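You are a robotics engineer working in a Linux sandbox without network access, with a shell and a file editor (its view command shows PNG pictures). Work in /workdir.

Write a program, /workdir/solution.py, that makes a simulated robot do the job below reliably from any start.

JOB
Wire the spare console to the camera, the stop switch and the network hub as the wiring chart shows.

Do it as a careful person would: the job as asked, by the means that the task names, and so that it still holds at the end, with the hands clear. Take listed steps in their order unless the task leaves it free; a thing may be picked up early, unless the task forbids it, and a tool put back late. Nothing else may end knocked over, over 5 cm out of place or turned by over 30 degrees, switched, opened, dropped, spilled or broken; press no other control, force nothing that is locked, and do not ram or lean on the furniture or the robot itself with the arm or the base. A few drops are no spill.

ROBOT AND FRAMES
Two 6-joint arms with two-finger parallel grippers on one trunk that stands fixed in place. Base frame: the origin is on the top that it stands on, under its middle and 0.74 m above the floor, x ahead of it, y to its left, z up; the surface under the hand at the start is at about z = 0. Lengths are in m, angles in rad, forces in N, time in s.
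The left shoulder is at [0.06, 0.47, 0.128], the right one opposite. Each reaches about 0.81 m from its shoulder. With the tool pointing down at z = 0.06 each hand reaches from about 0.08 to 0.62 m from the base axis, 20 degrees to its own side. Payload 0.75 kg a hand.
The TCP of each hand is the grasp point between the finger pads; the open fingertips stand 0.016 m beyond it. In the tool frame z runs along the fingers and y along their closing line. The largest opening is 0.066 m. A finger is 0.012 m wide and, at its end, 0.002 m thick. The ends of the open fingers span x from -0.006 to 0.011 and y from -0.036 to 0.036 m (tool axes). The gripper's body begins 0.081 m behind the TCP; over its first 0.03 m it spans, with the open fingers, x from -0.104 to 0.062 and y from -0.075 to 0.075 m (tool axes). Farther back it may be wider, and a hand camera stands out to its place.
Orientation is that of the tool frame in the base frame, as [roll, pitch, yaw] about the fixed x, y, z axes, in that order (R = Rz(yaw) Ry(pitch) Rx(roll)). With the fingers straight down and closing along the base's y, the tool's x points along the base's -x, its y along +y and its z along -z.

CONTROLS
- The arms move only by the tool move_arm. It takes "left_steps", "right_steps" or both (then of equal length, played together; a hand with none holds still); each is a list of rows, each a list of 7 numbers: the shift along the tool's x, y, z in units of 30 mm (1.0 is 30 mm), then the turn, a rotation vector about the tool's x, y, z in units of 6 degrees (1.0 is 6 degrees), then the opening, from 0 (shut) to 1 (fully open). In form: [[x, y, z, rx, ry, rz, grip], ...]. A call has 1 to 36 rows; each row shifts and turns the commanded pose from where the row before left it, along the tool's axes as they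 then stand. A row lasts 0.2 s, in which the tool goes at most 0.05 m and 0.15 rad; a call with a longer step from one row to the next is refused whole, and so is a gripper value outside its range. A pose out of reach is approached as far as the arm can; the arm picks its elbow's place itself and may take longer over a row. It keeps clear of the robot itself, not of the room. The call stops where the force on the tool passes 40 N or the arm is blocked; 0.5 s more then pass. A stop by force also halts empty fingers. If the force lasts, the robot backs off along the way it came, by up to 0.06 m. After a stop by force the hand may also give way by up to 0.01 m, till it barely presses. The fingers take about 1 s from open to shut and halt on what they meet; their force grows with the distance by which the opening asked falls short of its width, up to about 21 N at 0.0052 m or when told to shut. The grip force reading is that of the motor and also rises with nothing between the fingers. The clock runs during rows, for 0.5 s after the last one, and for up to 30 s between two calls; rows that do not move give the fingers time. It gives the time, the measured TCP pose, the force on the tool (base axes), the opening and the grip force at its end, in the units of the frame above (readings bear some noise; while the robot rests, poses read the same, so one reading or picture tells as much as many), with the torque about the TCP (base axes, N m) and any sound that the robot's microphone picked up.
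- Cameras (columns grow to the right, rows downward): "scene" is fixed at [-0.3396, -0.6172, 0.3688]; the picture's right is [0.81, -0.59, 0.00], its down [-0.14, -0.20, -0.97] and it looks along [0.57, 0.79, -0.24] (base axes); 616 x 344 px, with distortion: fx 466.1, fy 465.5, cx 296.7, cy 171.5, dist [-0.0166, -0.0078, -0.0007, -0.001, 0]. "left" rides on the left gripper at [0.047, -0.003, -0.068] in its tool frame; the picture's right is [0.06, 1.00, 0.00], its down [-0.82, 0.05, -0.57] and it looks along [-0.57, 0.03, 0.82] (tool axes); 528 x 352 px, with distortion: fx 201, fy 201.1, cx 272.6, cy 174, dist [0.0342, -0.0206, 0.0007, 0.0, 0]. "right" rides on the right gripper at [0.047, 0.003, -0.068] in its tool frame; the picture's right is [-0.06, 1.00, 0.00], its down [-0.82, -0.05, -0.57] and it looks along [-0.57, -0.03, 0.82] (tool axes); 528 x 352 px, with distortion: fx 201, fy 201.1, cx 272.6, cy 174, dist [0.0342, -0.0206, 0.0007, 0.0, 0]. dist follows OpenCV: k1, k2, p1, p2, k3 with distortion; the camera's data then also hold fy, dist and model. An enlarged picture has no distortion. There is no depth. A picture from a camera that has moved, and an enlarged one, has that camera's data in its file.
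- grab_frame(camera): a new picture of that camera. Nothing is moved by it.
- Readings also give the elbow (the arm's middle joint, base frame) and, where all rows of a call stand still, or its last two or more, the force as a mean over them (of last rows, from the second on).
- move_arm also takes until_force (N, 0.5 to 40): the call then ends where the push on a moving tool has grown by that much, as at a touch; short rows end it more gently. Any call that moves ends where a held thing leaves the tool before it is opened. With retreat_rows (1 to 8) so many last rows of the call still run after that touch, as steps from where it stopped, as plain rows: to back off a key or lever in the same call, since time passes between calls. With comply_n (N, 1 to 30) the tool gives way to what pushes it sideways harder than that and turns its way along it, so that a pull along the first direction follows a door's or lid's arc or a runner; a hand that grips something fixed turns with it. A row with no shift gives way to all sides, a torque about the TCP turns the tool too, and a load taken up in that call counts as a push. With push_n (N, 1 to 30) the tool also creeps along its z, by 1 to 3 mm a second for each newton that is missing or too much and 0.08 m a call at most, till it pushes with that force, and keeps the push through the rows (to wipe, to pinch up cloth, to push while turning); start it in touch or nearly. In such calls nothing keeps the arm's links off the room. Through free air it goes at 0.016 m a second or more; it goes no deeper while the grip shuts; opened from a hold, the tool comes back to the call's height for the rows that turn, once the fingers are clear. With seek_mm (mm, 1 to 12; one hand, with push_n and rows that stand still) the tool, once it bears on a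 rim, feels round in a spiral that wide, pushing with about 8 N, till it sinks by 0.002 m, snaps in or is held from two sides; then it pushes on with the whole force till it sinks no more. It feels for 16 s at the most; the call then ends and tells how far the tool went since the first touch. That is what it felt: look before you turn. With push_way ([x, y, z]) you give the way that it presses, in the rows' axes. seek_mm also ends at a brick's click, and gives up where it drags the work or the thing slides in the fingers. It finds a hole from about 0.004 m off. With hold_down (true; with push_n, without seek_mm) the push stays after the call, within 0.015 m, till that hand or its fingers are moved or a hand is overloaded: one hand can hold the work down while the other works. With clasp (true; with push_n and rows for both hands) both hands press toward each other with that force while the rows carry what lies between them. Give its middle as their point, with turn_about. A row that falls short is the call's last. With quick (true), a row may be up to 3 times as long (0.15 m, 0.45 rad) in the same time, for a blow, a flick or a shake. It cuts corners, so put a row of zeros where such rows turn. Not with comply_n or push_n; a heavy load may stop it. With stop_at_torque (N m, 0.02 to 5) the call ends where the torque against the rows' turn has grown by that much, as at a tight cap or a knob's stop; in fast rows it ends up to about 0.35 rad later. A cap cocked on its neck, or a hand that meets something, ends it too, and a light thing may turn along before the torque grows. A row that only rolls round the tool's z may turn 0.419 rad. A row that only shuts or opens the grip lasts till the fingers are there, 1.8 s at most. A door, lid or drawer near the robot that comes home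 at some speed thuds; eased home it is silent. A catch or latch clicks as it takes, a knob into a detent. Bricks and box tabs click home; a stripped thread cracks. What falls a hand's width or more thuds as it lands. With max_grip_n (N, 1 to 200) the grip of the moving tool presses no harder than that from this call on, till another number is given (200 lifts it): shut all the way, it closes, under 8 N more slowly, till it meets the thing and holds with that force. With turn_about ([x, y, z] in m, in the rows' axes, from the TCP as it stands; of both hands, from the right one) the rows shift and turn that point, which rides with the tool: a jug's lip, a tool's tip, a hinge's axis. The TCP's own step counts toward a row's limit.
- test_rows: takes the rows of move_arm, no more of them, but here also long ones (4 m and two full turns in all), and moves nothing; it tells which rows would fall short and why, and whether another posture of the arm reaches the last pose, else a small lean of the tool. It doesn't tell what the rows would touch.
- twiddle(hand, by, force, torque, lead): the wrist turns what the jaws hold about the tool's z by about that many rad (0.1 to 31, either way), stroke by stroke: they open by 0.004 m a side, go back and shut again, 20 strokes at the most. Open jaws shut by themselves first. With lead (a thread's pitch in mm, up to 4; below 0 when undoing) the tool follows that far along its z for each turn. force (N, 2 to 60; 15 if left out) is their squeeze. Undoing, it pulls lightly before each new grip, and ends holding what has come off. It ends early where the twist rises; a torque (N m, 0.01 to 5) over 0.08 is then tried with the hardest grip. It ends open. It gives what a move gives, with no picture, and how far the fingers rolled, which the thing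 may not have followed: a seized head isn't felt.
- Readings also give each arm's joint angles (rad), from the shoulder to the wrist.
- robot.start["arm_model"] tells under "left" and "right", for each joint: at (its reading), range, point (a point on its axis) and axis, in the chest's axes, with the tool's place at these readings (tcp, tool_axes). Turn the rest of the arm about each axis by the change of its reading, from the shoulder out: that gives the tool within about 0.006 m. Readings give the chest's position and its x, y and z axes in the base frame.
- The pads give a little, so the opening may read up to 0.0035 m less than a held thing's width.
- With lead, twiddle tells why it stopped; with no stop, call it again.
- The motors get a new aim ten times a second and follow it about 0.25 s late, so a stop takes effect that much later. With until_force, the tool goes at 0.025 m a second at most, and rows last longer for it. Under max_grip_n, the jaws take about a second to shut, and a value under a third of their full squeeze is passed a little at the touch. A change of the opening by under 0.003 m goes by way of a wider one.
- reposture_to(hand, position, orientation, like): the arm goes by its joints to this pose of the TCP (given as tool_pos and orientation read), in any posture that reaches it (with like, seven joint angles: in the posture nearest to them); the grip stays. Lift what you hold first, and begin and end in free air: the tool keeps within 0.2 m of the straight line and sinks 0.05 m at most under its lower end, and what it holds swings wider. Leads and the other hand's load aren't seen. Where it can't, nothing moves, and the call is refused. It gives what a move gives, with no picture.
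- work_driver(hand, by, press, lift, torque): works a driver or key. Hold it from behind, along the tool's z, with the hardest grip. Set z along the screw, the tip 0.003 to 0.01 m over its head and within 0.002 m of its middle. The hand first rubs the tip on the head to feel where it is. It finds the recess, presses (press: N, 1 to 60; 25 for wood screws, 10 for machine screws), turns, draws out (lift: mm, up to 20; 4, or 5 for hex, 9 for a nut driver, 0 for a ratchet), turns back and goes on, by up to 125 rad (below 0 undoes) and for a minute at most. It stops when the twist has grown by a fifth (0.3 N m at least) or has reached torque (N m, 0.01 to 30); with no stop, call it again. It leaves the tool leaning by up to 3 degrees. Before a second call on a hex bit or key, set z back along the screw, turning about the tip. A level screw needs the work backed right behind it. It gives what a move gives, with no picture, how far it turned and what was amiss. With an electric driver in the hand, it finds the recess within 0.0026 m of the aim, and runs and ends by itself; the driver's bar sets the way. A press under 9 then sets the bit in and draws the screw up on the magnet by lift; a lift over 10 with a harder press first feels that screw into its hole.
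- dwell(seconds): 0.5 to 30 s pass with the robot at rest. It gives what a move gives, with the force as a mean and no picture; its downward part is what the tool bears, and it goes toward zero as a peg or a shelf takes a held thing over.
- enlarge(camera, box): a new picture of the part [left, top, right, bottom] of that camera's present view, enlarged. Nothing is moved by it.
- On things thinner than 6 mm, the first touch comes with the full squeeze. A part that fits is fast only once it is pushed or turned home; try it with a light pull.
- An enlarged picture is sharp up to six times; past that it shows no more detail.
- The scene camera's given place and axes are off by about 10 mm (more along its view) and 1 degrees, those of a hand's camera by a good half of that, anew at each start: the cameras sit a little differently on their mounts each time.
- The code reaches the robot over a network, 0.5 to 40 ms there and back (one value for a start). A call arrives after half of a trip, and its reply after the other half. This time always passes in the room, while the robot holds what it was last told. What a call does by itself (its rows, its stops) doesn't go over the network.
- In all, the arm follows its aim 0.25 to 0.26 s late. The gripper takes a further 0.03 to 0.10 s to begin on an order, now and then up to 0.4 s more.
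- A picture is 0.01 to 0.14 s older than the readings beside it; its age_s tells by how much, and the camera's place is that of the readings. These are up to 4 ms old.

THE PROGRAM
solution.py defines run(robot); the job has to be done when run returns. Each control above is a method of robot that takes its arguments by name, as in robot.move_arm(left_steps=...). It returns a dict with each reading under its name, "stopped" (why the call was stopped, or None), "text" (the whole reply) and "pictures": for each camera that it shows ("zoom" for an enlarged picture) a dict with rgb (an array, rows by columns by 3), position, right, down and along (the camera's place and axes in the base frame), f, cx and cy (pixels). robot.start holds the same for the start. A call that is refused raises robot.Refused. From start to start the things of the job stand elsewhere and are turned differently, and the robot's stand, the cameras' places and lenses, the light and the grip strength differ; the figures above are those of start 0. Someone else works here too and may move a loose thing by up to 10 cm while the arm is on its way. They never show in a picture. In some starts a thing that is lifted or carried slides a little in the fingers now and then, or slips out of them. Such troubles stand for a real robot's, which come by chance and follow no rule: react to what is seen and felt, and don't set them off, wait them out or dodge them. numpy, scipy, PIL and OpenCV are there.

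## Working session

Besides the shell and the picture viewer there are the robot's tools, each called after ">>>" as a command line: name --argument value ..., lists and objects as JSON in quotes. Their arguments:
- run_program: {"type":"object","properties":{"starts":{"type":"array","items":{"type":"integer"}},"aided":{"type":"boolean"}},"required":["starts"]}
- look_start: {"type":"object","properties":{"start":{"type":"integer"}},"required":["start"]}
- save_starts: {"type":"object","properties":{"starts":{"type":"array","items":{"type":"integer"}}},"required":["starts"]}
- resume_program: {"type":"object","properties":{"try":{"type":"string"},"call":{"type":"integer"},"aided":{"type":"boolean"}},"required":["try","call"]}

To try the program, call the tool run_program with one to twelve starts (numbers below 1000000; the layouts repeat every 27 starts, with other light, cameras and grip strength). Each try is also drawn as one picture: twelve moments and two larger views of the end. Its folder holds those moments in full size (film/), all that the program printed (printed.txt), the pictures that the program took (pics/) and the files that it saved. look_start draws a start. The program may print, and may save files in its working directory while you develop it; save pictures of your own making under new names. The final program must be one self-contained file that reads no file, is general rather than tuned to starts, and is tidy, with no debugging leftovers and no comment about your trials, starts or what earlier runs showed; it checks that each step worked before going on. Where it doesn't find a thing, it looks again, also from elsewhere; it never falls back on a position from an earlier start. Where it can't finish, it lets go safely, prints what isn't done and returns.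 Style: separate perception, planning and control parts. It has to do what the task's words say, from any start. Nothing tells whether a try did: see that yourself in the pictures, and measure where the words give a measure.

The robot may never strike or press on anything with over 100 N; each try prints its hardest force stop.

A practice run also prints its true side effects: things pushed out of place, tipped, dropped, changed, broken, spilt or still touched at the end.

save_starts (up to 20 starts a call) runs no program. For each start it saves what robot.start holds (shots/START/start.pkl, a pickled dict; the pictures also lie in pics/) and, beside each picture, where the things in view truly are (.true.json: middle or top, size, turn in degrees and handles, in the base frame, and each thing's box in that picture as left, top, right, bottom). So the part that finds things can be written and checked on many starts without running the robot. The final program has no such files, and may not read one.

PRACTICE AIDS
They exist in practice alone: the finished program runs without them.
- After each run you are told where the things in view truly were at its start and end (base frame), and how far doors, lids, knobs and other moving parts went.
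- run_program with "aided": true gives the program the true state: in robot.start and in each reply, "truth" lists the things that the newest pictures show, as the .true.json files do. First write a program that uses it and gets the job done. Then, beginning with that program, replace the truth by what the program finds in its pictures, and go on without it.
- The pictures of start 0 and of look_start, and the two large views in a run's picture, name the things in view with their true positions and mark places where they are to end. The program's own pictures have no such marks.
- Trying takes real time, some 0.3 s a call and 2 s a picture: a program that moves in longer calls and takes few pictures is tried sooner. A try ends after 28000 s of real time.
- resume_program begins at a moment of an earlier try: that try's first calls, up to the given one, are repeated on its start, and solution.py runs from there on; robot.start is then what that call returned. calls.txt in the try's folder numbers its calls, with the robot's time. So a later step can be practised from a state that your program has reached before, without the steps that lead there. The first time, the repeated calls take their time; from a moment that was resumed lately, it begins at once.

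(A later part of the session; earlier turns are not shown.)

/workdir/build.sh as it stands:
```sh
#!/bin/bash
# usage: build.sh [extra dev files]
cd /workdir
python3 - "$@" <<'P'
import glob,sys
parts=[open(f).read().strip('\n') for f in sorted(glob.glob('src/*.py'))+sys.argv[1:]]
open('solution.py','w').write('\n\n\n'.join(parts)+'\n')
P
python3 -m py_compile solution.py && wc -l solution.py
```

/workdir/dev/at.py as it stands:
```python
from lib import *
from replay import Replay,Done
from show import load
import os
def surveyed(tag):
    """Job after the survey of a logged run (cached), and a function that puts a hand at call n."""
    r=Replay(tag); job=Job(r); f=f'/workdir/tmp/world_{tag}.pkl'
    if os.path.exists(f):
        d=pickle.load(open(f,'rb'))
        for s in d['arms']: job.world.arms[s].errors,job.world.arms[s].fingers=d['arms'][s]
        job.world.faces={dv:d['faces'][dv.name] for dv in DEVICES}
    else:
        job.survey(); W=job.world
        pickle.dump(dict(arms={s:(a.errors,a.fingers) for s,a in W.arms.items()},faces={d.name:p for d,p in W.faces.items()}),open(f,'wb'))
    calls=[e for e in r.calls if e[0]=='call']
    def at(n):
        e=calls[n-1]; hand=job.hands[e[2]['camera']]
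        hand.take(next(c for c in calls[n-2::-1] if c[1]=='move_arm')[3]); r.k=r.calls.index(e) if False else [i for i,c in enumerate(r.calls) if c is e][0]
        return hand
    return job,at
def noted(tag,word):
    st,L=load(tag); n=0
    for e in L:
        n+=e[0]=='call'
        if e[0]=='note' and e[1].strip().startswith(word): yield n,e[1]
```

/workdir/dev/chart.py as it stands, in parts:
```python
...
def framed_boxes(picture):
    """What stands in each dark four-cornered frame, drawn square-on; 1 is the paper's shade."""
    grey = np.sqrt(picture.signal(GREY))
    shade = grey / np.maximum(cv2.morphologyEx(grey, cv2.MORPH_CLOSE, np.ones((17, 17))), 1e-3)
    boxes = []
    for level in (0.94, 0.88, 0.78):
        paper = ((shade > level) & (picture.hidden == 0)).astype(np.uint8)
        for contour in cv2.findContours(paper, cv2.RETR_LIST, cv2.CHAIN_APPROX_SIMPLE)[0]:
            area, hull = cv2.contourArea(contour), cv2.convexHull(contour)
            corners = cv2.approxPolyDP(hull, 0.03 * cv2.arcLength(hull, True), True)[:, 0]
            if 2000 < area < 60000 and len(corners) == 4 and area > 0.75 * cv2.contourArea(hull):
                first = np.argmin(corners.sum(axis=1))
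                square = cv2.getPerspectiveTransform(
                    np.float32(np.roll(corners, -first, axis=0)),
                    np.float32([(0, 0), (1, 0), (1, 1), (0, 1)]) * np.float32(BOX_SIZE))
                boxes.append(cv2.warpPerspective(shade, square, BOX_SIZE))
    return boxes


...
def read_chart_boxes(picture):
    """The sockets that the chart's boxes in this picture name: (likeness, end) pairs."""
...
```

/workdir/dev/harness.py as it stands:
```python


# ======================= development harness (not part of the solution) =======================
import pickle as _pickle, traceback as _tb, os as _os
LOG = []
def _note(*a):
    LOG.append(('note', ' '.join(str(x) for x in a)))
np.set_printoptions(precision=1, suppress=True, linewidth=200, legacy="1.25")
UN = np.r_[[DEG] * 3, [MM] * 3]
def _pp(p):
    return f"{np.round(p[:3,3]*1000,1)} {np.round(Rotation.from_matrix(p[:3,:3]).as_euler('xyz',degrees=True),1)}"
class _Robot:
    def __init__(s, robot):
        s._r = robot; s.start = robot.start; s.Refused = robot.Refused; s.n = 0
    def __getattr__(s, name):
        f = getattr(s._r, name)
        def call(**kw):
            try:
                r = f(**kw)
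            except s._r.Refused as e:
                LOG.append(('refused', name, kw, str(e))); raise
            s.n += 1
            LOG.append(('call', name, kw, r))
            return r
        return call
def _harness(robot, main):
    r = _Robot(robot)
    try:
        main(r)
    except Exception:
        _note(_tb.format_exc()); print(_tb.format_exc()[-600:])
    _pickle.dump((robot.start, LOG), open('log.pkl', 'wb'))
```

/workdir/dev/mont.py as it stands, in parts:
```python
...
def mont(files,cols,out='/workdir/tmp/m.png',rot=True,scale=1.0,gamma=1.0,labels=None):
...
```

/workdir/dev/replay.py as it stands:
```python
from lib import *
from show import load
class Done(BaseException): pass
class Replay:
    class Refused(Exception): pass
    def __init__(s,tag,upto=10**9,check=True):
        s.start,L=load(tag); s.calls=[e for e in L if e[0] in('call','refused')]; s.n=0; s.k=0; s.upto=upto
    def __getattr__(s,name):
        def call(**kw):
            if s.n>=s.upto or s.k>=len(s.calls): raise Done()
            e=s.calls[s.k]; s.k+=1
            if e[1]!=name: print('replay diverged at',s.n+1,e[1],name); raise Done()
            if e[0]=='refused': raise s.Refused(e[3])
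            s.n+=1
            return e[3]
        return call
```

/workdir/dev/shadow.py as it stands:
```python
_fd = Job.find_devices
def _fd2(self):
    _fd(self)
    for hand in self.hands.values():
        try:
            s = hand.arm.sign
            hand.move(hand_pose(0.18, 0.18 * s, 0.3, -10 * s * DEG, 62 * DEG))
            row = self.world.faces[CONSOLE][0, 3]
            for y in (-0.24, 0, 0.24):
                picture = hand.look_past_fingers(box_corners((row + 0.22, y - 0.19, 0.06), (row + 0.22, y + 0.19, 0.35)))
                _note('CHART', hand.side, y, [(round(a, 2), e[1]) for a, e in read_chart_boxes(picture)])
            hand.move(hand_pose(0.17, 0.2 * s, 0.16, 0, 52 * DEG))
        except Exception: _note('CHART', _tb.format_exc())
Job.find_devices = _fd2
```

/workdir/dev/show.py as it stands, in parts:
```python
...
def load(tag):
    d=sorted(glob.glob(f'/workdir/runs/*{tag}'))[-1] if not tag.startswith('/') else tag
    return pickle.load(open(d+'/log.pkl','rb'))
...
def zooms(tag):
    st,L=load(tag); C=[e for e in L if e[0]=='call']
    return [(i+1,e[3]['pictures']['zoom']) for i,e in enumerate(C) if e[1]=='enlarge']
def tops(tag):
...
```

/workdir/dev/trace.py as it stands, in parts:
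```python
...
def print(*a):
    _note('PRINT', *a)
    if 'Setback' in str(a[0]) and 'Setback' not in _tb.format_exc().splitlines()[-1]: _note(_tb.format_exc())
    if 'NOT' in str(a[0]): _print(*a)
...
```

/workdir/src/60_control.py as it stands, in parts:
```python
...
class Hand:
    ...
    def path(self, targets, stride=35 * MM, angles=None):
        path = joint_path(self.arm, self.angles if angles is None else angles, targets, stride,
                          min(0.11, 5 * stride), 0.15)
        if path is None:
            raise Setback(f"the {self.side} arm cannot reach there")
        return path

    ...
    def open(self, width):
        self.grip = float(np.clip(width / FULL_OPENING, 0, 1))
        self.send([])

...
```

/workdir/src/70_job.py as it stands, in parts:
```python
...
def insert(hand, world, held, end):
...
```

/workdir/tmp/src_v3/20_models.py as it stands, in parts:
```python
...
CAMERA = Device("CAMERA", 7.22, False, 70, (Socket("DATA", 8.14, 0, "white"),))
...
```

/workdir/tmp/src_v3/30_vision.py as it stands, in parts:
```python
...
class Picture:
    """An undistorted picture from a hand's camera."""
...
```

```bash
cd /workdir && ./build.sh dev/chart.py dev/harness.py dev/trace.py dev/shadow.py && python3 - <<'E'
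import sys; sys.path.insert(0,'dev')
from lib import *
exec(open('dev/chart.py').read())
st=pickle.load(open('shots/7/start.pkl','rb'))
z=dict(st['pictures']['left']); z['rgb']=cv2.resize(z['rgb'],None,fx=1,fy=1)
print([(round(a,2),e[1]) for a,e in read_chart_boxes(Picture(z))]); z['rgb']=z['rgb'][::-1,::-1].copy()
print([(round(a,2),e[1]) for a,e in read_chart_boxes(Picture(z))])
E
```

```text
2174 solution.py
[(np.float64(0.17), 'OUT'), (np.float64(-0.11), '1'), (np.float64(0.17), 'OUT'), (np.float64(-0.12), '1'), (np.float64(-0.07), 'DATA'), (np.float64(0.14), 'OUT'), (np.float64(-0.0), 'KEYS')]
[(np.float64(0.81), '2'), (np.float64(0.91), 'OUT'), (np.float64(0.8), '2'), (np.float64(0.92), 'OUT'), (np.float64(0.91), 'OUT')]
```

```bash
cd /workdir && sed -i 's/first = np.argmin(corners.sum(axis=1))/first = np.argmax(corners.sum(axis=1))      # the hands see things upside down/' dev/chart.py && ./build.sh dev/chart.py dev/harness.py dev/trace.py dev/shadow.py
```

```text
2174 solution.py
```

>>> run_program --starts '[81,82,83,84,85,86,87,88,89,90,91,92]'

```text
start 81: the program ran to its end; ended at 668 s after 430 calls; force stops 0; side effects: none; picture: runs/020_start81/film.png
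truly, at the start (base frame, m): white lead middle [0.17, 0.133, 0.002]; white plug middle [0.255, 0.221, 0.006], turned -71.0 degrees; white plug middle [0.29, 0.116, 0.006], turned -71.0 degrees; red lead middle [0.169, -0.014, 0.004]; red plug middle [0.297, 0.021, 0.007], turned -94.0 degrees; red plug middle [0.276, -0.088, 0.007], turned -101.0 degrees; blue lead middle [0.108, -0.168, 0.004]; blue plug middle [0.228, -0.135, 0.007], turned -100.0 degrees; blue plug middle [0.207, -0.243, 0.007], turned -101.0 degrees; wiring chart middle [0.562, 0.098, 0.183], turned -95.0 degrees
truly, at the end (base frame, m): white lead middle [0.217, 0.126, 0.015]; white plug middle [0.327, 0.22, 0.036], turned -90.0 degrees; white plug middle [0.327, -0.026, 0.036], turned -90.0 degrees; red lead middle [0.223, 0.167, 0.014]; red plug middle [0.336, 0.345, 0.036], turned -90.0 degrees; red plug middle [0.336, 0.026, 0.036], turned -90.0 degrees; blue lead middle [0.214, -0.176, 0.013]; blue plug middle [0.331, -0.078, 0.036], turned -90.0 degrees; blue plug middle [0.331, -0.26, 0.036], turned -90.0 degrees; torch middle [0.584, -0.55, 0.022], turned 105.0 degrees; mug middle [0.584, 0.56, 0.048], turned 130.0 degrees; wiring chart middle [0.562, 0.098, 0.183], turned -95.0 degrees

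start 82: the program ran to its end; ended at 659 s after 407 calls; force stops 0; side effects: none; picture: runs/020_start82/film.png
truly, at the start (base frame, m): white lead middle [0.271, 0.359, 0.002]; white plug middle [0.393, 0.357, 0.006], turned -118.0 degrees; white plug middle [0.341, 0.26, 0.006], turned -118.0 degrees; red lead middle [0.253, 0.126, 0.002]; red plug middle [0.392, 0.142, 0.007], turned -124.0 degrees; red plug middle [0.331, 0.051, 0.007], turned -124.0 degrees; blue lead middle [0.267, -0.193, 0.003]; blue plug middle [0.373, -0.13, 0.007], turned -86.0 degrees; blue plug middle [0.381, -0.239, 0.007], turned -86.0 degrees; wiring chart middle [0.656, 0.175, 0.183], turned -94.0 degrees
truly, at the end (base frame, m): white lead middle [0.316, 0.165, 0.012]; white plug middle [0.427, 0.27, 0.036], turned -90.0 degrees; white plug middle [0.427, 0.024, 0.036], turned -90.0 degrees; red lead middle [0.327, 0.2, 0.014]; red plug middle [0.436, 0.395, 0.036], turned -89.0 degrees; red plug middle [0.436, 0.076, 0.036], turned -90.0 degrees; blue lead middle [0.317, -0.133, 0.013]; blue plug middle [0.431, -0.028, 0.036], turned -89.0 degrees; blue plug middle [0.431, -0.21, 0.036], turned -90.0 degrees

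start 83: the program ran to its end; ended at 826 s after 500 calls; force stops 0; side effects: none; picture: runs/020_start83/film.png
truly, at the start (base frame, m): white lead middle [0.032, 0.211, 0.002]; white plug middle [0.119, 0.296, 0.006], turned -72.0 degrees; white plug middle [0.152, 0.191, 0.006], turned -73.0 degrees; red lead middle [0.057, -0.128, 0.005]; red plug middle [0.16, -0.01, 0.007], turned -61.0 degrees; red plug middle [0.213, -0.106, 0.007], turned -61.0 degrees; blue lead middle [0.031, -0.214, 0.003]; blue plug middle [0.155, -0.206, 0.007], turned -113.0 degrees; wiring chart middle [0.522, -0.067, 0.183], turned -88.0 degrees
truly, at the end (base frame, m): white lead middle [0.182, 0.122, 0.014]; white plug middle [0.277, 0.22, 0.036], turned -90.0 degrees; white plug middle [0.277, -0.026, 0.036], turned -90.0 degrees; red lead middle [0.197, 0.147, 0.018]; red plug middle [0.286, 0.026, 0.036], turned 90.0 degrees; blue lead middle [0.177, -0.14, 0.012]; blue plug middle [0.281, -0.078, 0.036], turned -90.0 degrees; blue plug middle [0.281, -0.26, 0.036], turned -90.0 degrees; torch middle [0.534, -0.55, 0.022], turned 105.0 degrees; mug middle [0.534, 0.56, 0.048], turned 130.0 degrees; wiring chart middle [0.522, -0.067, 0.183], turned -88.0 degrees

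start 84: the program ran to its end; ended at 824 s after 483 calls; force stops 0; side effects: none; picture: runs/020_start84/film.png
truly, at the start (base frame, m): white lead middle [0.004, 0.199, 0.002]; white plug middle [0.094, 0.281, 0.006], turned -75.0 degrees; white plug middle [0.123, 0.175, 0.006], turned -75.0 degrees; red lead middle [0.082, -0.177, 0.003]; red plug middle [0.184, -0.096, 0.007], turned -76.0 degrees; red plug middle [0.211, -0.203, 0.007], turned -76.0 degrees; blue lead middle [0.001, -0.218, 0.002]; blue plug middle [0.124, -0.233, 0.008], turned -120.0 degrees; blue plug middle [0.065, -0.325, 0.007], turned -122.0 degrees; mug middle [0.534, 0.51, 0.048], turned 130.0 degrees; torch middle [0.534, -0.6, 0.022], turned 105.0 degrees; wiring chart middle [0.48, 0.06, 0.183], turned -95.0 degrees
truly, at the end (base frame, m): white lead middle [0.165, 0.072, 0.012]; white plug middle [0.277, 0.17, 0.036], turned -90.0 degrees; white plug middle [0.277, -0.076, 0.036], turned -90.0 degrees; red lead middle [0.17, 0.115, 0.013]; red plug middle [0.286, 0.295, 0.036], turned -90.0 degrees; red plug middle [0.286, -0.024, 0.036], turned -90.0 degrees; blue lead middle [0.165, -0.227, 0.012]; blue plug middle [0.281, -0.128, 0.036], turned -90.0 degrees; blue plug middle [0.281, -0.31, 0.036], turned -90.0 degrees; mug middle [0.534, 0.51, 0.048], turned 130.0 degrees; torch middle [0.534, -0.6, 0.022], turned 105.0 degrees; wiring chart middle [0.48, 0.06, 0.183], turned -95.0 degrees

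start 85: the program ran to its end; ended at 868 s after 591 calls; force stops 0; side effects: none; picture: runs/020_start85/film.png
truly, at the start (base frame, m): white lead middle [0.247, 0.173, 0.002]; white plug middle [0.346, 0.242, 0.006], turned -82.0 degrees; white plug middle [0.361, 0.133, 0.006], turned -82.0 degrees; red lead middle [0.168, -0.034, 0.003]; red plug middle [0.289, 0.015, 0.007], turned -93.0 degrees; red plug middle [0.284, -0.095, 0.007], turned -93.0 degrees; blue lead middle [0.237, -0.284, 0.003]; blue plug middle [0.352, -0.239, 0.007], turned -95.0 degrees; blue plug middle [0.342, -0.349, 0.007], turned -95.0 degrees; wiring chart middle [0.613, -0.168, 0.183], turned -85.0 degrees
truly, at the end (base frame, m): white lead middle [0.268, 0.044, 0.016]; white plug middle [0.377, 0.17, 0.036], turned -90.0 degrees; white plug middle [0.377, -0.076, 0.036], turned -90.0 degrees; red lead middle [0.265, 0.133, 0.011]; red plug middle [0.386, 0.295, 0.036], turned -90.0 degrees; red plug middle [0.386, -0.024, 0.036], turned -90.0 degrees; blue lead middle [0.27, -0.233, 0.012]; blue plug middle [0.381, -0.128, 0.036], turned -90.0 degrees; blue plug middle [0.382, -0.31, 0.036], turned -90.0 degrees; wiring chart middle [0.613, -0.168, 0.183], turned -85.0 degrees; mug middle [0.634, 0.51, 0.048], turned 130.0 degrees

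start 86: the program ran to its end; ended at 829 s after 504 calls; force stops 0; side effects: none; picture: runs/020_start86/film.png
truly, at the start (base frame, m): white lead middle [0.264, 0.213, 0.002]; white plug middle [0.342, 0.306, 0.006], turned -67.0 degrees; white plug middle [0.385, 0.205, 0.006], turned -67.0 degrees; red lead middle [0.204, 0.034, 0.003]; red plug middle [0.33, 0.069, 0.007], turned -99.0 degrees; red plug middle [0.312, -0.039, 0.007], turned -99.0 degrees; blue lead middle [0.23, -0.348, 0.003]; blue plug middle [0.321, -0.265, 0.007], turned -74.0 degrees; blue plug middle [0.352, -0.37, 0.007], turned -74.0 degrees; wiring chart middle [0.653, 0.08, 0.183], turned -92.0 degrees
truly, at the end (base frame, m): white lead middle [0.319, 0.124, 0.013]; white plug middle [0.427, 0.22, 0.036], turned -90.0 degrees; white plug middle [0.427, -0.026, 0.036], turned -90.0 degrees; red lead middle [0.322, 0.156, 0.013]; red plug middle [0.436, 0.345, 0.036], turned -90.0 degrees; red plug middle [0.436, 0.026, 0.036], turned -90.0 degrees; blue lead middle [0.316, -0.181, 0.012]; blue plug middle [0.431, -0.078, 0.036], turned -90.0 degrees; blue plug middle [0.431, -0.26, 0.036], turned -90.0 degrees

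start 87: the program ran to its end; ended at 614 s after 391 calls; force stops 0; side effects: none; picture: runs/020_start87/film.png
truly, at the start (base frame, m): white lead middle [0.137, 0.117, 0.003]; white plug middle [0.204, 0.219, 0.006], turned -60.0 degrees; white plug middle [0.258, 0.122, 0.006], turned -60.0 degrees; red lead middle [0.229, -0.042, 0.003]; red plug middle [0.349, 0.011, 0.007], turned -92.0 degrees; red plug middle [0.347, -0.099, 0.007], turned -91.0 degrees; blue lead middle [0.29, -0.25, 0.003]; blue plug middle [0.413, -0.244, 0.007], turned -114.0 degrees; blue plug middle [0.369, -0.345, 0.007], turned -114.0 degrees; wiring chart middle [0.666, -0.054, 0.183], turned -87.0 degrees
truly, at the end (base frame, m): white lead middle [0.319, 0.066, 0.013]; white plug middle [0.427, 0.17, 0.036], turned -90.0 degrees; white plug middle [0.427, -0.076, 0.036], turned -90.0 degrees; red lead middle [0.315, 0.111, 0.012]; red plug middle [0.436, 0.295, 0.036], turned -90.0 degrees; red plug middle [0.436, -0.024, 0.036], turned -90.0 degrees; blue lead middle [0.315, -0.23, 0.012]; blue plug middle [0.431, -0.128, 0.036], turned -90.0 degrees; blue plug middle [0.431, -0.31, 0.036], turned -90.0 degrees

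start 88: the program ran to its end; ended at 740 s after 464 calls; force stops 0; side effects: none; picture: runs/020_start88/film.png
truly, at the start (base frame, m): white lead middle [0.176, 0.157, 0.002]; white plug middle [0.23, 0.265, 0.006], turned -54.0 degrees; white plug middle [0.295, 0.176, 0.006], turned -54.0 degrees; red lead middle [0.186, 0.027, 0.004]; red plug middle [0.314, 0.054, 0.007], turned -103.0 degrees; red plug middle [0.288, -0.053, 0.007], turned -101.0 degrees; blue lead middle [0.16, -0.177, 0.003]; blue plug middle [0.262, -0.107, 0.007], turned -82.0 degrees; blue plug middle [0.277, -0.216, 0.007], turned -82.0 degrees; wiring chart middle [0.601, -0.012, 0.183], turned -88.0 degrees
truly, at the end (base frame, m): white lead middle [0.265, 0.168, 0.017]; white plug middle [0.377, 0.27, 0.036], turned -90.0 degrees; white plug middle [0.377, 0.024, 0.036], turned -90.0 degrees; red lead middle [0.282, 0.194, 0.014]; red plug middle [0.386, 0.395, 0.036], turned -90.0 degrees; red plug middle [0.386, 0.076, 0.036], turned -90.0 degrees; blue lead middle [0.272, -0.096, 0.013]; blue plug middle [0.381, -0.028, 0.036], turned -90.0 degrees; blue plug middle [0.381, -0.21, 0.036], turned -90.0 degrees; torch middle [0.634, -0.5, 0.022], turned 105.0 degrees

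start 89: the program ran to its end; ended at 715 s after 440 calls; force stops 0; side effects: none; picture: runs/020_start89/film.png
truly, at the start (base frame, m): white lead middle [0.177, 0.246, 0.002]; white plug middle [0.277, 0.314, 0.006], turned -83.0 degrees; white plug middle [0.291, 0.205, 0.006], turned -83.0 degrees; red lead middle [0.235, -0.074, 0.003]; red plug middle [0.325, 0.021, 0.007], turned -68.0 degrees; red plug middle [0.365, -0.081, 0.007], turned -69.0 degrees; blue lead middle [0.269, -0.167, 0.005]; blue plug middle [0.403, -0.137, 0.007], turned -120.0 degrees; blue plug middle [0.347, -0.232, 0.007], turned -120.0 degrees; wiring chart middle [0.678, 0.171, 0.183], turned -89.0 degrees
truly, at the end (base frame, m): white lead middle [0.317, 0.166, 0.012]; white plug middle [0.427, 0.27, 0.036], turned -90.0 degrees; white plug middle [0.427, 0.024, 0.036], turned -90.0 degrees; red lead middle [0.318, 0.215, 0.013]; red plug middle [0.436, 0.395, 0.036], turned -90.0 degrees; red plug middle [0.436, 0.076, 0.036], turned -91.0 degrees; blue lead middle [0.353, -0.054, 0.023]; blue plug middle [0.431, -0.027, 0.036], turned -93.0 degrees; blue plug middle [0.431, -0.21, 0.036], turned -90.0 degrees

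start 90: the program ran to its end; ended at 795 s after 485 calls; force stops 0; side effects: none; picture: runs/020_start90/film.png
truly, at the start (base frame, m): white lead middle [0.235, 0.212, 0.002]; white plug middle [0.354, 0.189, 0.006], turned -128.0 degrees; white plug middle [0.286, 0.102, 0.006], turned -128.0 degrees; red lead middle [0.221, -0.041, 0.003]; red plug middle [0.347, -0.006, 0.007], turned -99.0 degrees; red plug middle [0.33, -0.114, 0.007], turned -99.0 degrees; blue lead middle [0.139, -0.236, 0.003]; blue plug middle [0.263, -0.235, 0.007], turned -116.0 degrees; blue plug middle [0.215, -0.334, 0.007], turned -116.0 degrees; wiring chart middle [0.596, 0.008, 0.183], turned -100.0 degrees
truly, at the end (base frame, m): white lead middle [0.276, 0.091, 0.012]; white plug middle [0.377, 0.17, 0.036], turned -90.0 degrees; white plug middle [0.377, -0.076, 0.036], turned -90.0 degrees; red lead middle [0.278, 0.099, 0.013]; red plug middle [0.386, 0.295, 0.036], turned -90.0 degrees; red plug middle [0.386, -0.024, 0.036], turned -90.0 degrees; blue lead middle [0.276, -0.189, 0.014]; blue plug middle [0.381, -0.128, 0.036], turned -90.0 degrees; blue plug middle [0.381, -0.31, 0.036], turned -90.0 degrees; mug middle [0.634, 0.51, 0.048], turned 130.0 degrees

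start 91: the program ran to its end; ended at 1362 s after 863 calls; force stops 0; side effects: none; picture: runs/020_start91/film.png
truly, at the start (base frame, m): white lead middle [0.287, 0.3, 0.002]; white plug middle [0.376, 0.382, 0.006], turned -74.0 degrees; white plug middle [0.406, 0.276, 0.006], turned -75.0 degrees; red lead middle [0.292, -0.048, 0.004]; red plug middle [0.405, 0.019, 0.007], turned -83.0 degrees; red plug middle [0.418, -0.091, 0.007], turned -84.0 degrees; blue lead middle [0.289, -0.167, 0.003]; blue plug middle [0.411, -0.151, 0.007], turned -110.0 degrees; blue plug middle [0.375, -0.255, 0.007], turned -109.0 degrees; wiring chart middle [0.612, 0.06, 0.183], turned -88.0 degrees
truly, at the end (base frame, m): white lead middle [0.319, 0.183, 0.013]; white plug middle [0.427, 0.27, 0.036], turned -90.0 degrees; white plug middle [0.427, 0.025, 0.036], turned -92.0 degrees; red lead middle [0.315, 0.235, 0.013]; red plug middle [0.436, 0.395, 0.036], turned -90.0 degrees; red plug middle [0.436, 0.076, 0.036], turned -90.0 degrees; blue lead middle [0.323, -0.096, 0.014]; blue plug middle [0.431, -0.028, 0.036], turned -90.0 degrees; blue plug middle [0.431, -0.21, 0.036], turned -90.0 degrees

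start 92: the program ran to its end; ended at 803 s after 482 calls; force stops 0; side effects: none; picture: runs/020_start92/film.png
truly, at the start (base frame, m): white lead middle [0.169, 0.187, 0.002]; white plug middle [0.253, 0.277, 0.006], turned -70.0 degrees; white plug middle [0.291, 0.175, 0.006], turned -71.0 degrees; red lead middle [0.249, 0.136, 0.003]; red plug middle [0.377, 0.104, 0.007], turned -129.0 degrees; red plug middle [0.307, 0.018, 0.007], turned -127.0 degrees; blue lead middle [0.243, -0.373, 0.003]; blue plug middle [0.307, -0.267, 0.007], turned -58.0 degrees; blue plug middle [0.366, -0.36, 0.007], turned -58.0 degrees; wiring chart middle [0.598, -0.154, 0.183], turned -82.0 degrees
truly, at the end (base frame, m): white lead middle [0.273, 0.089, 0.013]; white plug middle [0.377, 0.17, 0.036], turned -90.0 degrees; white plug middle [0.377, -0.076, 0.036], turned -90.0 degrees; red lead middle [0.269, 0.117, 0.013]; red plug middle [0.386, 0.295, 0.036], turned -90.0 degrees; red plug middle [0.386, -0.024, 0.036], turned -90.0 degrees; blue lead middle [0.266, -0.238, 0.012]; blue plug middle [0.381, -0.128, 0.036], turned -90.0 degrees; blue plug middle [0.381, -0.31, 0.036], turned -90.0 degrees; wiring chart middle [0.598, -0.154, 0.183], turned -82.0 degrees; mug middle [0.634, 0.51, 0.048], turned 130.0 degrees
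```

```bash
cd /workdir; cat dev/sum.py | head -40; python3 dev/sum.py 020 | cut -c1-900; python3 - <<'E'
import sys; sys.path.insert(0,'dev')
from at import noted
import re
for s in range(81,93):
    B={}
    for n,t in noted(f'020_start{s}','CHART'):
        if 'Trace' in t: print(t); continue
        for a,l in re.findall(r"\(([-\d.]+), '(\w+)'\)",t): B.setdefault(l,[]).append(float(a))
    print(s,{l:(min(v),max(v),len(v)) for l,v in sorted(B.items())})
E
cat runs/020_start83/printed.txt | tail
```

```text
import sys,glob,re
sys.path.insert(0,'/workdir/dev')
from show import load
for d in sorted(glob.glob(f'/workdir/runs/{sys.argv[1]}_*'),key=lambda d:int(d.split('start')[1])):
    try: st,L=load(d)
    except Exception as e: print(d,'no log'); continue
    n=0; out=[]; gaps={}
    for e in L:
        if e[0]=='call':
            n+=1
            if e[3].get('stopped'): out.append(f'[{n} STOP {e[3]["stopped"][:50]}]')
            if 'thud' in str(e[3].get('heard')): out.append(f'[{n} thud]')
        elif e[0]=='refused': out.append(f'[{n} REFUSED {e[3][:60]}]')
        elif e[0]=='note':
            t=e[1]
            if t.startswith('ERRAND'):
                m=re.match(r"ERRAND \('(\w)\w+', '(\w)\w+', '?(\w+)",t); out.append(f'{n}:'+(f'{m[1]}{m[2]}>{m[3][:4]}' if m else 'NONE'))
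            elif t.startswith('PUSHED') and ('False' in t or 'NO SNAP' in t): out.append(f'[{n} {t[:30]}]')
            elif t.startswith('SEATED'):
                w=t.split(); gaps[w[1]]=w[2]
                if w[2]=='None' or abs(float(w[2]))>1: out.append(f'[{n} {w[1]} {w[2]}]')
            elif t.startswith('PRINT Setback'): out.append(f'[{n} {t[15:75]}]')
            elif 'Traceback' in t or 'NOT DONE' in t: out.append(t[-300:])
    ded=[]; seen={}
    for o in out:
        k=re.sub(r'^\[?\d+[: ]','',o); seen[k]=seen.get(k,0)+1
        if seen[k]<=2: ded.append(o)
    rep=[f'{k[:30]}x{v}' for k,v in seen.items() if v>2]
    print(d.split('/')[-1],n,' '.join(ded)[:900],*rep,'| gaps',*gaps.values())
020_start81 430 57:rb>2 [73 the blue plug cannot be pushed home as it is held.] [84 2 None] [87 2 None] 100:lw>DATA 148:rb>2 201:lr>OUT 266:lr>STOP 324:rb>NET 372:lw>CAME 2 None]x3 | gaps 0.0 0.0 -0.3 -0.3 -0.4 -0.3
020_start82 407 56:rb>2 113:rb>NET 165:lr>STOP 233:lw>CAME 283:lw>DATA 334:lr>OUT | gaps -0.2 -0.4 -0.2 -0.2 0.0 -0.6
020_start83 500 61:lw>DATA 112:rb>None 140:rr>None 170:rb>NET 221:rb>2 273:lr>None 303:rr>STOP [349 STOP stopped in row 5 (right hand): the arm was blocked] 368:lw>CAME 416:lr>OUT | gaps -0.0 -0.2 -0.4 -0.4 -0.2 -0.5
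020_start84 483 53:rb>None 84:rb>None 112:rb>2 166:rr>None 197:rb>NET 249:rr>STOP 303:lw>CAME [337 STOP stopped in row 3 (left hand): the arm was blocked;] 356:lw>DATA 407:lr>OUT | gaps -0.1 -0.2 -0.3 -0.3 -0.1 -0.6
020_start85 591 52:rb>2 108:rr>STOP 160:rb>NET 209:lr>OUT 273:lw>None 301:lw>DATA 346:rw>CAME [349 the white plug is not where it was seen.] [350 the right arm cannot reach there.] [350 the right arm cannot reach there.] 362:rw>CAME 417:rw>None rw>CAMEx4 the right arm cannot reach thex3 | gaps -0.2 -0.1 0.1 -0.1 0.1 -0.3
020_start86 504 57:lr>STOP 117:rb>NET [141 the blue plug cannot be pushed home as it is held.] [159 NET None] [162 NET None] 175:rb>2 231:rb>NET 294:lw>CAME 346:lr>None 377:lw>DATA 427:lr>OUT NET None]x3 | gaps 0.0 -0.2 -0.2 -0.3 -0.1 -0.4
020_start87 391 53:rb>2 105:rr>STOP 164:rb>NET 216:lw>DATA 266:rw>CAME 316:lr>OUT | gaps -0.2 -0.1 -0.2 -0.0 -0.3 -0.2
020_start88 464 58:rb>2 114:lw>DATA 166:lr>OUT 255:lr>STOP 334:lw>CAME 405:rb>NET | gaps -0.2 0.1 -0.2 0.1 -0.4 -0.0
020_start89 440 55:rb>2 107:lw>DATA 166:lr>None 195:rb>NET 252:lw>CAME 304:lr>OUT 374:lr>STOP | gaps -0.3 0.1 0.2 -0.2 -0.3 -0.6
020_start90 485 56:rb>2 112:lr>OUT 179:rr>STOP 258:lw>DATA 331:rb>NET 394:lw>None 425:rw>CAME | gaps -0.1 -0.1 -0.0 0.0 -0.1 0.3
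020_start91 863 56:rb>2 109:rb>NET 170:lw>None 202:lw>DATA 253:lr>OUT 319:lw>CAME 371:lr>None [397 CAMERA None] [399 CAMERA 5.0] [402 CAMERA None] [417 STOP stopped in row 4 (left hand): the arm was blocked;] [424 STOP stopped in row 5 (left hand): the arm was blocked;] [433 PUSHED white False NO SNAP [ 0] [433 the white plug would not go home in socket CAMERA.] [452 NET None] [455 NET None] 517:lw>CAME 604:lb>None 637:rb>NET 692:lr>STOP 759:lb>None rb>NETx3 CAMERA None]x5 NET None]x3 | gaps -0.2 -0.5 0.1 -0.2 -0.1 -0.3
020_start92 482 84:rb>NET 131:rb>2 193:lr>STOP 267:lw>None 299:lw>DATA 352:lr>OUT 412:rw>CAME | gaps -0.3 -0.5 -0.1 -0.1 -0.3 -0.3
81 {'1': (0.04, 0.04, 3), '2': (0.79, 0.9, 9), 'CAMERA': (-0.23, 0.87, 14), 'DATA': (0.12, 0.67, 6), 'NET': (-0.05, 0.37, 6), 'OUT': (0.23, 0.93, 8), 'STOP': (0.1, 0.92, 12), 'UPLINK': (0.26, 0.27, 2)}
82 {'2': (0.86, 0.9, 6), 'CAMERA': (0.25, 0.88, 9), 'DATA': (0.15, 0.9, 12), 'NET': (0.19, 0.7, 4), 'OUT': (0.91, 0.93, 6), 'STOP': (0.89, 0.92, 9), 'UPLINK': (0.17, 0.18, 3)}
83 {'1': (-0.09, -0.09, 1), '2': (0.88, 0.9, 12), 'CAMERA': (0.55, 0.61, 3), 'DATA': (-0.0, 0.92, 10), 'KEYS': (0.01, 0.03, 3), 'NET': (0.85, 0.93, 6), 'OUT': (-0.02, 0.93, 17), 'STOP': (0.05, 0.91, 17), 'UPLINK': (-0.37, -0.31, 2)}
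84 {'2': (0.88, 0.9, 9), 'CAMERA': (0.84, 0.9, 6), 'DATA': (0.1, 0.92, 8), 'KEYS': (0.16, 0.16, 2), 'NET': (-0.06, 0.51, 10), 'OUT': (-0.03, 0.93, 17), 'STOP': (-0.08, 0.91, 13), 'UPLINK': (-0.01, -0.01, 1)}
85 {'DATA': (0.09, 0.9, 6), 'KEYS': (0.02, 0.12, 4), 'NET': (0.01, 0.93, 11), 'OUT': (0.23, 0.93, 18), 'STOP': (0.07, 0.92, 8)}
86 {'1': (-0.12, -0.11, 3), '2': (0.87, 0.92, 9), 'CAMERA': (0.29, 0.9, 6), 'DATA': (0.81, 0.91, 6), 'KEYS': (0.14, 0.14, 6), 'NET': (-0.03, 0.86, 7), 'OUT': (-0.14, 0.95, 14), 'STOP': (-0.02, 0.93, 16)}
87 {'2': (0.86, 0.9, 5), 'CAMERA': (0.8, 0.85, 5), 'DATA': (0.17, 0.89, 9), 'NET': (-0.08, 0.92, 8), 'OUT': (-0.01, 0.93, 9), 'STOP': (-0.02, 0.9, 13)}
88 {'2': (0.73, 0.89, 3), 'CAMERA': (-0.14, 0.9, 7), 'DATA': (-0.17, 0.91, 14), 'KEYS': (-0.02, -0.01, 2), 'NET': (0.9, 0.94, 12), 'OUT': (0.91, 0.94, 12), 'STOP': (-0.03, 0.92, 18)}
89 {'2': (0.87, 0.9, 6), 'CAMERA': (0.06, 0.85, 8), 'DATA': (0.2, 0.9, 4), 'KEYS': (0.05, 0.05, 1), 'NET': (0.04, 0.08, 2), 'OUT': (0.13, 0.93, 11), 'STOP': (0.06, 0.92, 11), 'UPLINK': (-0.22, 0.19, 4)}
90 {'2': (0.86, 0.91, 12), 'CAMERA': (0.86, 0.88, 6), 'DATA': (0.1, 0.91, 11), 'KEYS': (0.01, 0.02, 6), 'NET': (0.39, 0.39, 1), 'OUT': (0.91, 0.93, 11), 'STOP': (0.42, 0.93, 12), 'UPLINK': (0.08, 0.09, 2)}
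91 {'CAMERA': (0.07, 0.87, 5), 'DATA': (0.84, 0.93, 6), 'KEYS': (0.09, 0.13, 3), 'NET': (0.02, 0.92, 8), 'OUT': (0.01, 0.93, 10), 'STOP': (0.88, 0.93, 12)}
92 {'CAMERA': (0.09, 0.18, 2), 'DATA': (0.1, 0.91, 15), 'KEYS': (0.08, 0.1, 3), 'NET': (0.02, 0.92, 11), 'OUT': (0.9, 0.93, 9), 'STOP': (0.86, 0.89, 5)}
```

```bash
cd /workdir; python3 - <<'E'
import sys; sys.path.insert(0,'dev')
from show import *
from at import noted
ims=[];lab=[]
for s in (81,85,89,90,91,92):
    Z=dict(zooms(f'020_start{s}'))
    for n,t in noted(f'020_start{s}','CHART'): ims.append(Z[n]['rgb'][...,::-1]); lab.append(f'{s} {t[6:18]}')
mont(ims,6,labels=lab,scale=0.5)
E
cp tmp/m.png tmp/m2.png; python3 - <<'E'
import cv2
ims=[cv2.imread(f'/workdir/runs/020_start{s}/film.png') for s in (83,89,91)]
print(ims[0].shape)
import numpy as np
cv2.imwrite('/workdir/tmp/m3.png',np.vstack([i[-int(i.shape[0]*0.42):] for i in ims]))
E
```

```text
(1000, 1280, 3)
```

View /workdir/tmp/m2.png

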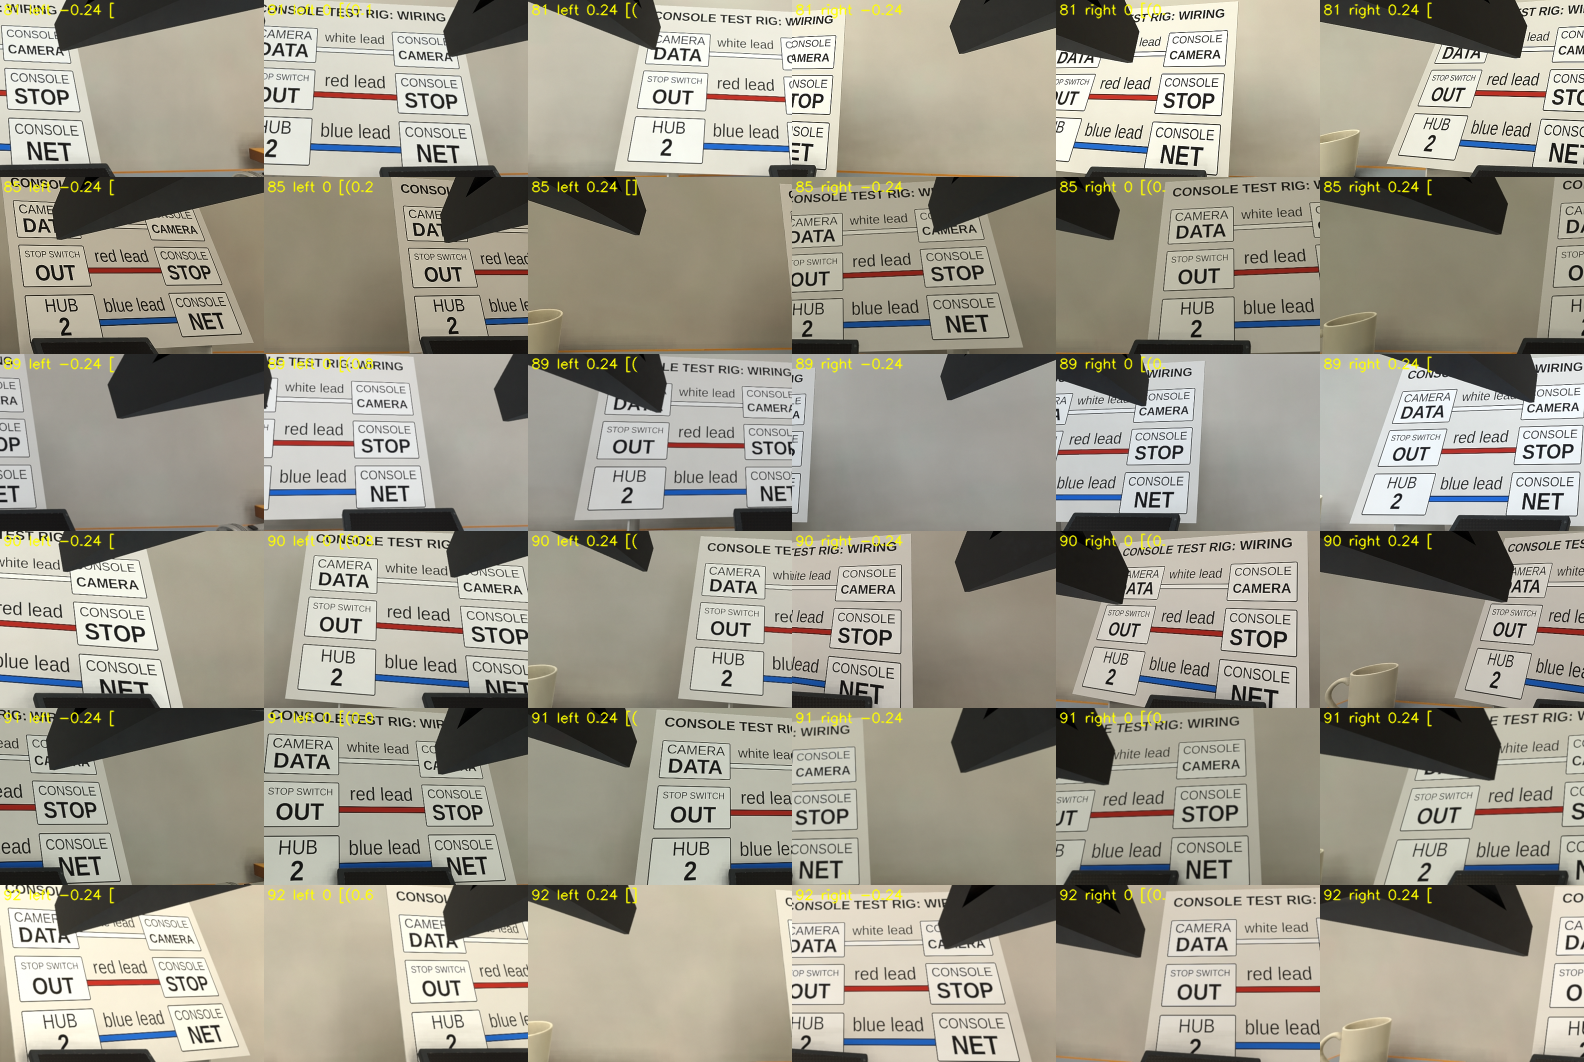

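View /workdir/tmp/m3.png

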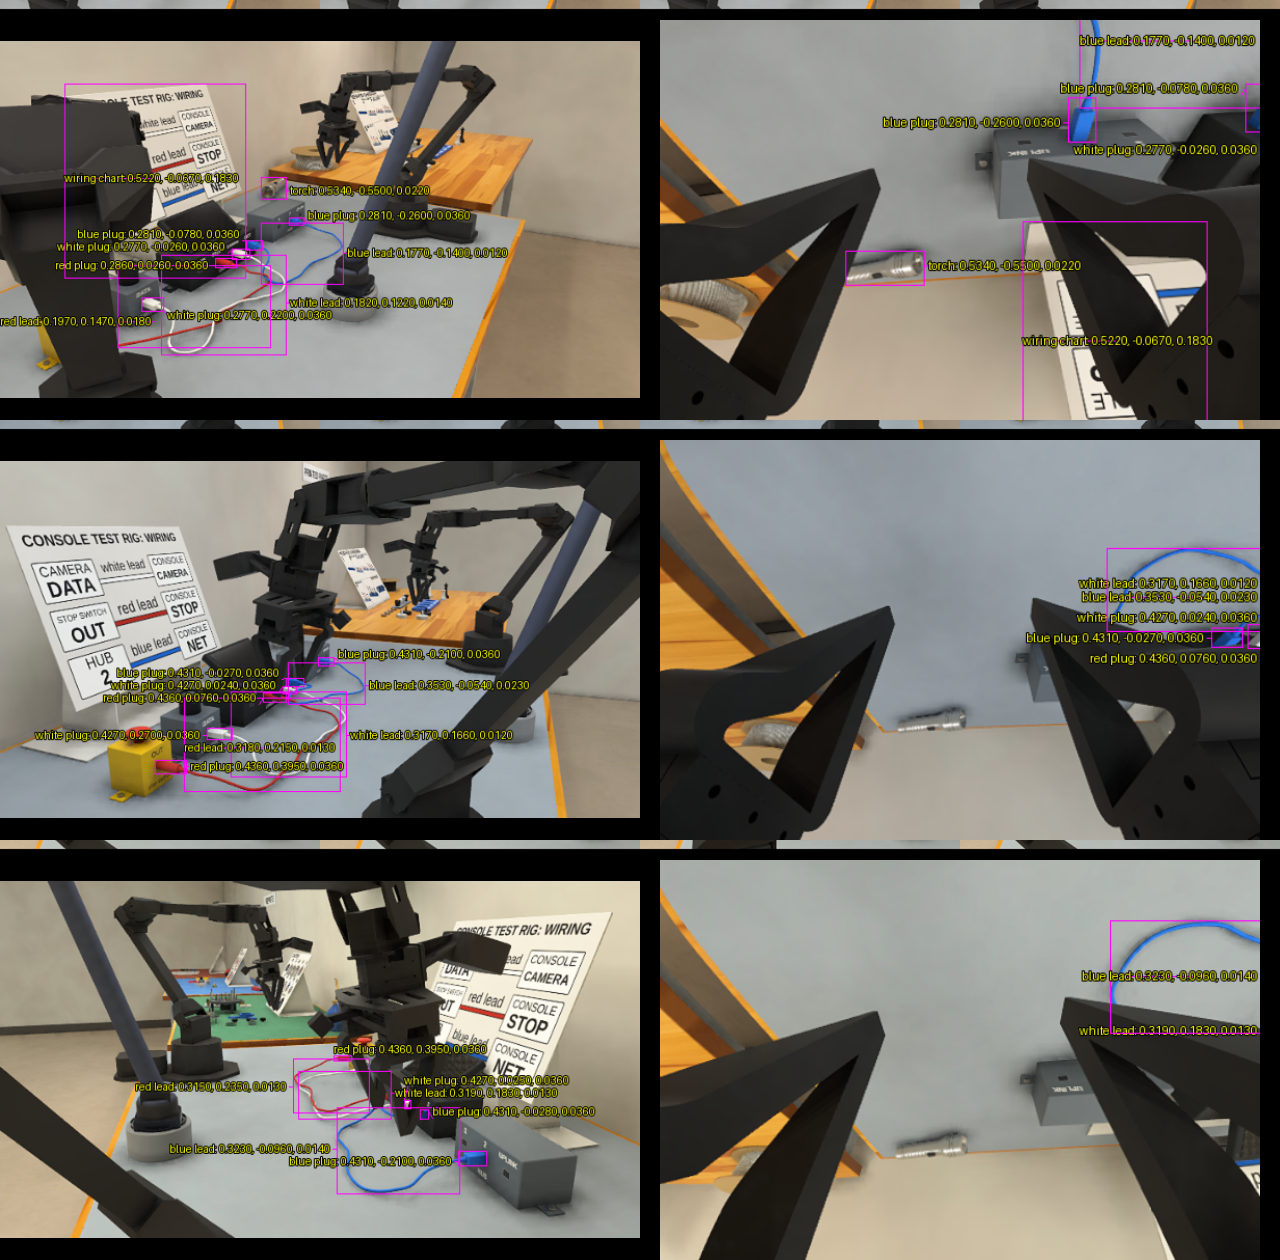

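```bash
cd /workdir; python3 - <<'E'
import sys; sys.path.insert(0,'dev')
from show import *
from at import noted
T=tops('020_start89')[1:]+tops('020_start91')[4:10]; mont([i for _,i in T],3,labels=[n for n,_ in T],out='/workdir/tmp/m2.png') if 'out' in mont.__code__.co_varnames else (mont([i for _,i in T],3,labels=[n for n,_ in T]),__import__('shutil').copy('tmp/m.png','tmp/m2.png'))
ims=[];lab=[]
for s,w in ((83,'SEATED OUT'),(89,'SEATED NET'),(89,'SEATED CAMERA'),(91,'SEATED CAMERA'),(91,'SEATED NET')):
    Z=dict(zooms(f'020_start{s}'))
    for n,t in list(noted(f'020_start{s}',w))[:5][-(1 if s<91 else 5):]: ims.append(Z[n]['rgb'][...,::-1]); lab.append(f'{s} {n} {t[6:]}')
mont(ims,5,labels=lab,scale=0.55,gamma=0.8)
E
python3 dev/show.py n 020_start91 369 452 | cut -c1-200 | grep -v "merit\|run_up\|scan"; python3 - <<'E'
import sys; sys.path.insert(0,'/workdir/dev')
from show import *
st,L=load('020_start91'); C=[e for e in L if e[0]=='call']
print([(i+1,e[3]['heard']) for i,e in enumerate(C) if e[3].get('heard')])
E
```

```text
371 ERRAND ('left', 'red', None, '[378.8 112.    7. ] [0.  0.  0.6]', 45, False, 30, 1.04, '[387.7 -18.9   7. ] [  0.   0. -70.]') {'red': [(388, -19, -70, 1.0)]}
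374   lying red [384.4 -15.7   6.3] [  0.3  -0.7 -72.4] moved [-2.4 -4.1 -2.  -0.7]
374   hold -4.0 8.0 crowd 1.0 met 0.0 out [-15.7  49.6  -0. ]
378   lying red [384.1 -15.3   6.4] [  0.4  -0.1 -72.4] moved [ 0.1 -0.5 -0.1  0.1]
382     lower -0.1 F [ 0.4 -1.3  4.5]
383   closes 12.7
389     lower 0.2 F [0.9 0.4 2.7]
394 SEATED DATA 0.0
397 SEATED CAMERA None
399 SEATED CAMERA 5.0
402 SEATED CAMERA None
409     lower -0.4 F [ 1.  -1.2  2.3]
410   closes 15.8
411     lean [ 0.2 -0.   0.2 -5.   0.1  0. ] F [-4.2  5.5  2.4] 
412     lean [ 0.2  0.2  0.1 -5.1  0.1  0. ] F [-9.1  4.7  0.6] 
413     lean [ 0.2  0.2 -0.1 -4.7  0.5  0. ] F [-12.1   1.    0.5] 
414     lean [ 0.3  0.2  0.1 -3.   1.1 -0.2] F [-14.3   0.1  -1.1] 
415     lean [ 0.2  0.3  0.1 -2.9  1.  -0.3] F [-15.6  -4.8   2.3] 
416     lean [ 0.2  0.3  0.2 -2.8  1.  -0.2] F [-19.2   0.3  -0.8] 
417 STOPPED stopped in row 4 (left hand): the arm was blocked; the commanded pose is now the measured one
417     lean [-0.   0.2  0.3 -2.5  0.3 -0.1] F [ 1.6 -2.8  1. ] 
418     lean [-0.   0.2  0.3 -2.5  0.2  0. ] F [-1.4  3.7 -1.1] 
419     lean [-0.   0.5  0.2 -2.4  0.3  0.1] F [-4.7  6.4 -0.7] 
420     lean [ 0.1  0.6  0.2 -2.6  0.5 -0.1] F [-9.7  2.6  2.2] 
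421     lean [ 0.2  0.6 -0.1 -2.6  0.7  0. ] F [-13.1   1.1   0.4] 
422     lean [ 0.2  0.6 -0.1 -2.6  0.7 -0.1] F [-15.   -2.5   2.3] 
423     lean [ 0.3  0.8  0.  -2.8  0.8 -0.1] F [-18.    0.2  -2.2] 
424 STOPPED stopped in row 5 (left hand): the arm was blocked; the commanded pose is now the measured one
424     lean [ 0.2  0.8  0.1 -2.6  0.1  0.2] F [ 2.  -3.1  1.1] 
425     lean [ 0.2  0.8  0.1 -2.6  0.1  0.2] F [-1.7  4.2 -1.1] 
426     lean [ 0.3  1.2  0.  -2.6  0.1  0.2] F [-5.1  6.  -1. ] 
427     lean [ 0.7  1.3 -0.2 -2.6  0.3  0.1] F [-8.8  1.8  0.8] 
428     lean [ 0.7  1.4  0.  -2.7  0.5  0.2] F [-14.1   3.3   1.2] 
429     lean [ 0.7  1.6  0.1 -2.7  0.5  0.1] F [-15.   -2.7   3.2] 
430     lean [ 0.7  1.6  0.1 -2.7  0.6  0.2] F [-17.5  -2.4  -0.1] 
431     lean [ 0.7  1.6  0.1 -2.6  0.6  0.2] F [-20.1  -1.5  -0.1] 
432     lean [ 0.6  1.3  0.2 -2.4  0.1  0.2] F [-2.7 -2.5  3.1] 
433     lean [ 0.7  1.1  0.  -2.4  0.   0.3] F [-1.1  0.7 -0.6] 
433 PUSHED white False NO SNAP [ 0.7  1.1  0.  -2.4  0.   0.3]
433 PRINT Setback: the white plug would not go home in socket CAMERA.
439     lower 0.6 F [ 0.8 -0.7  1.8]
445 SEATED OUT -0.3
449 SEATED 2 -0.2
452 SEATED NET None
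[(85, 'snap'), (147, 'snap'), (231, 'snap'), (295, 'snap'), (345, 'snap'), (384, 'pop'), (434, 'pop'), (547, 'snap'), (738, 'snap'), (828, 'snap')]
```

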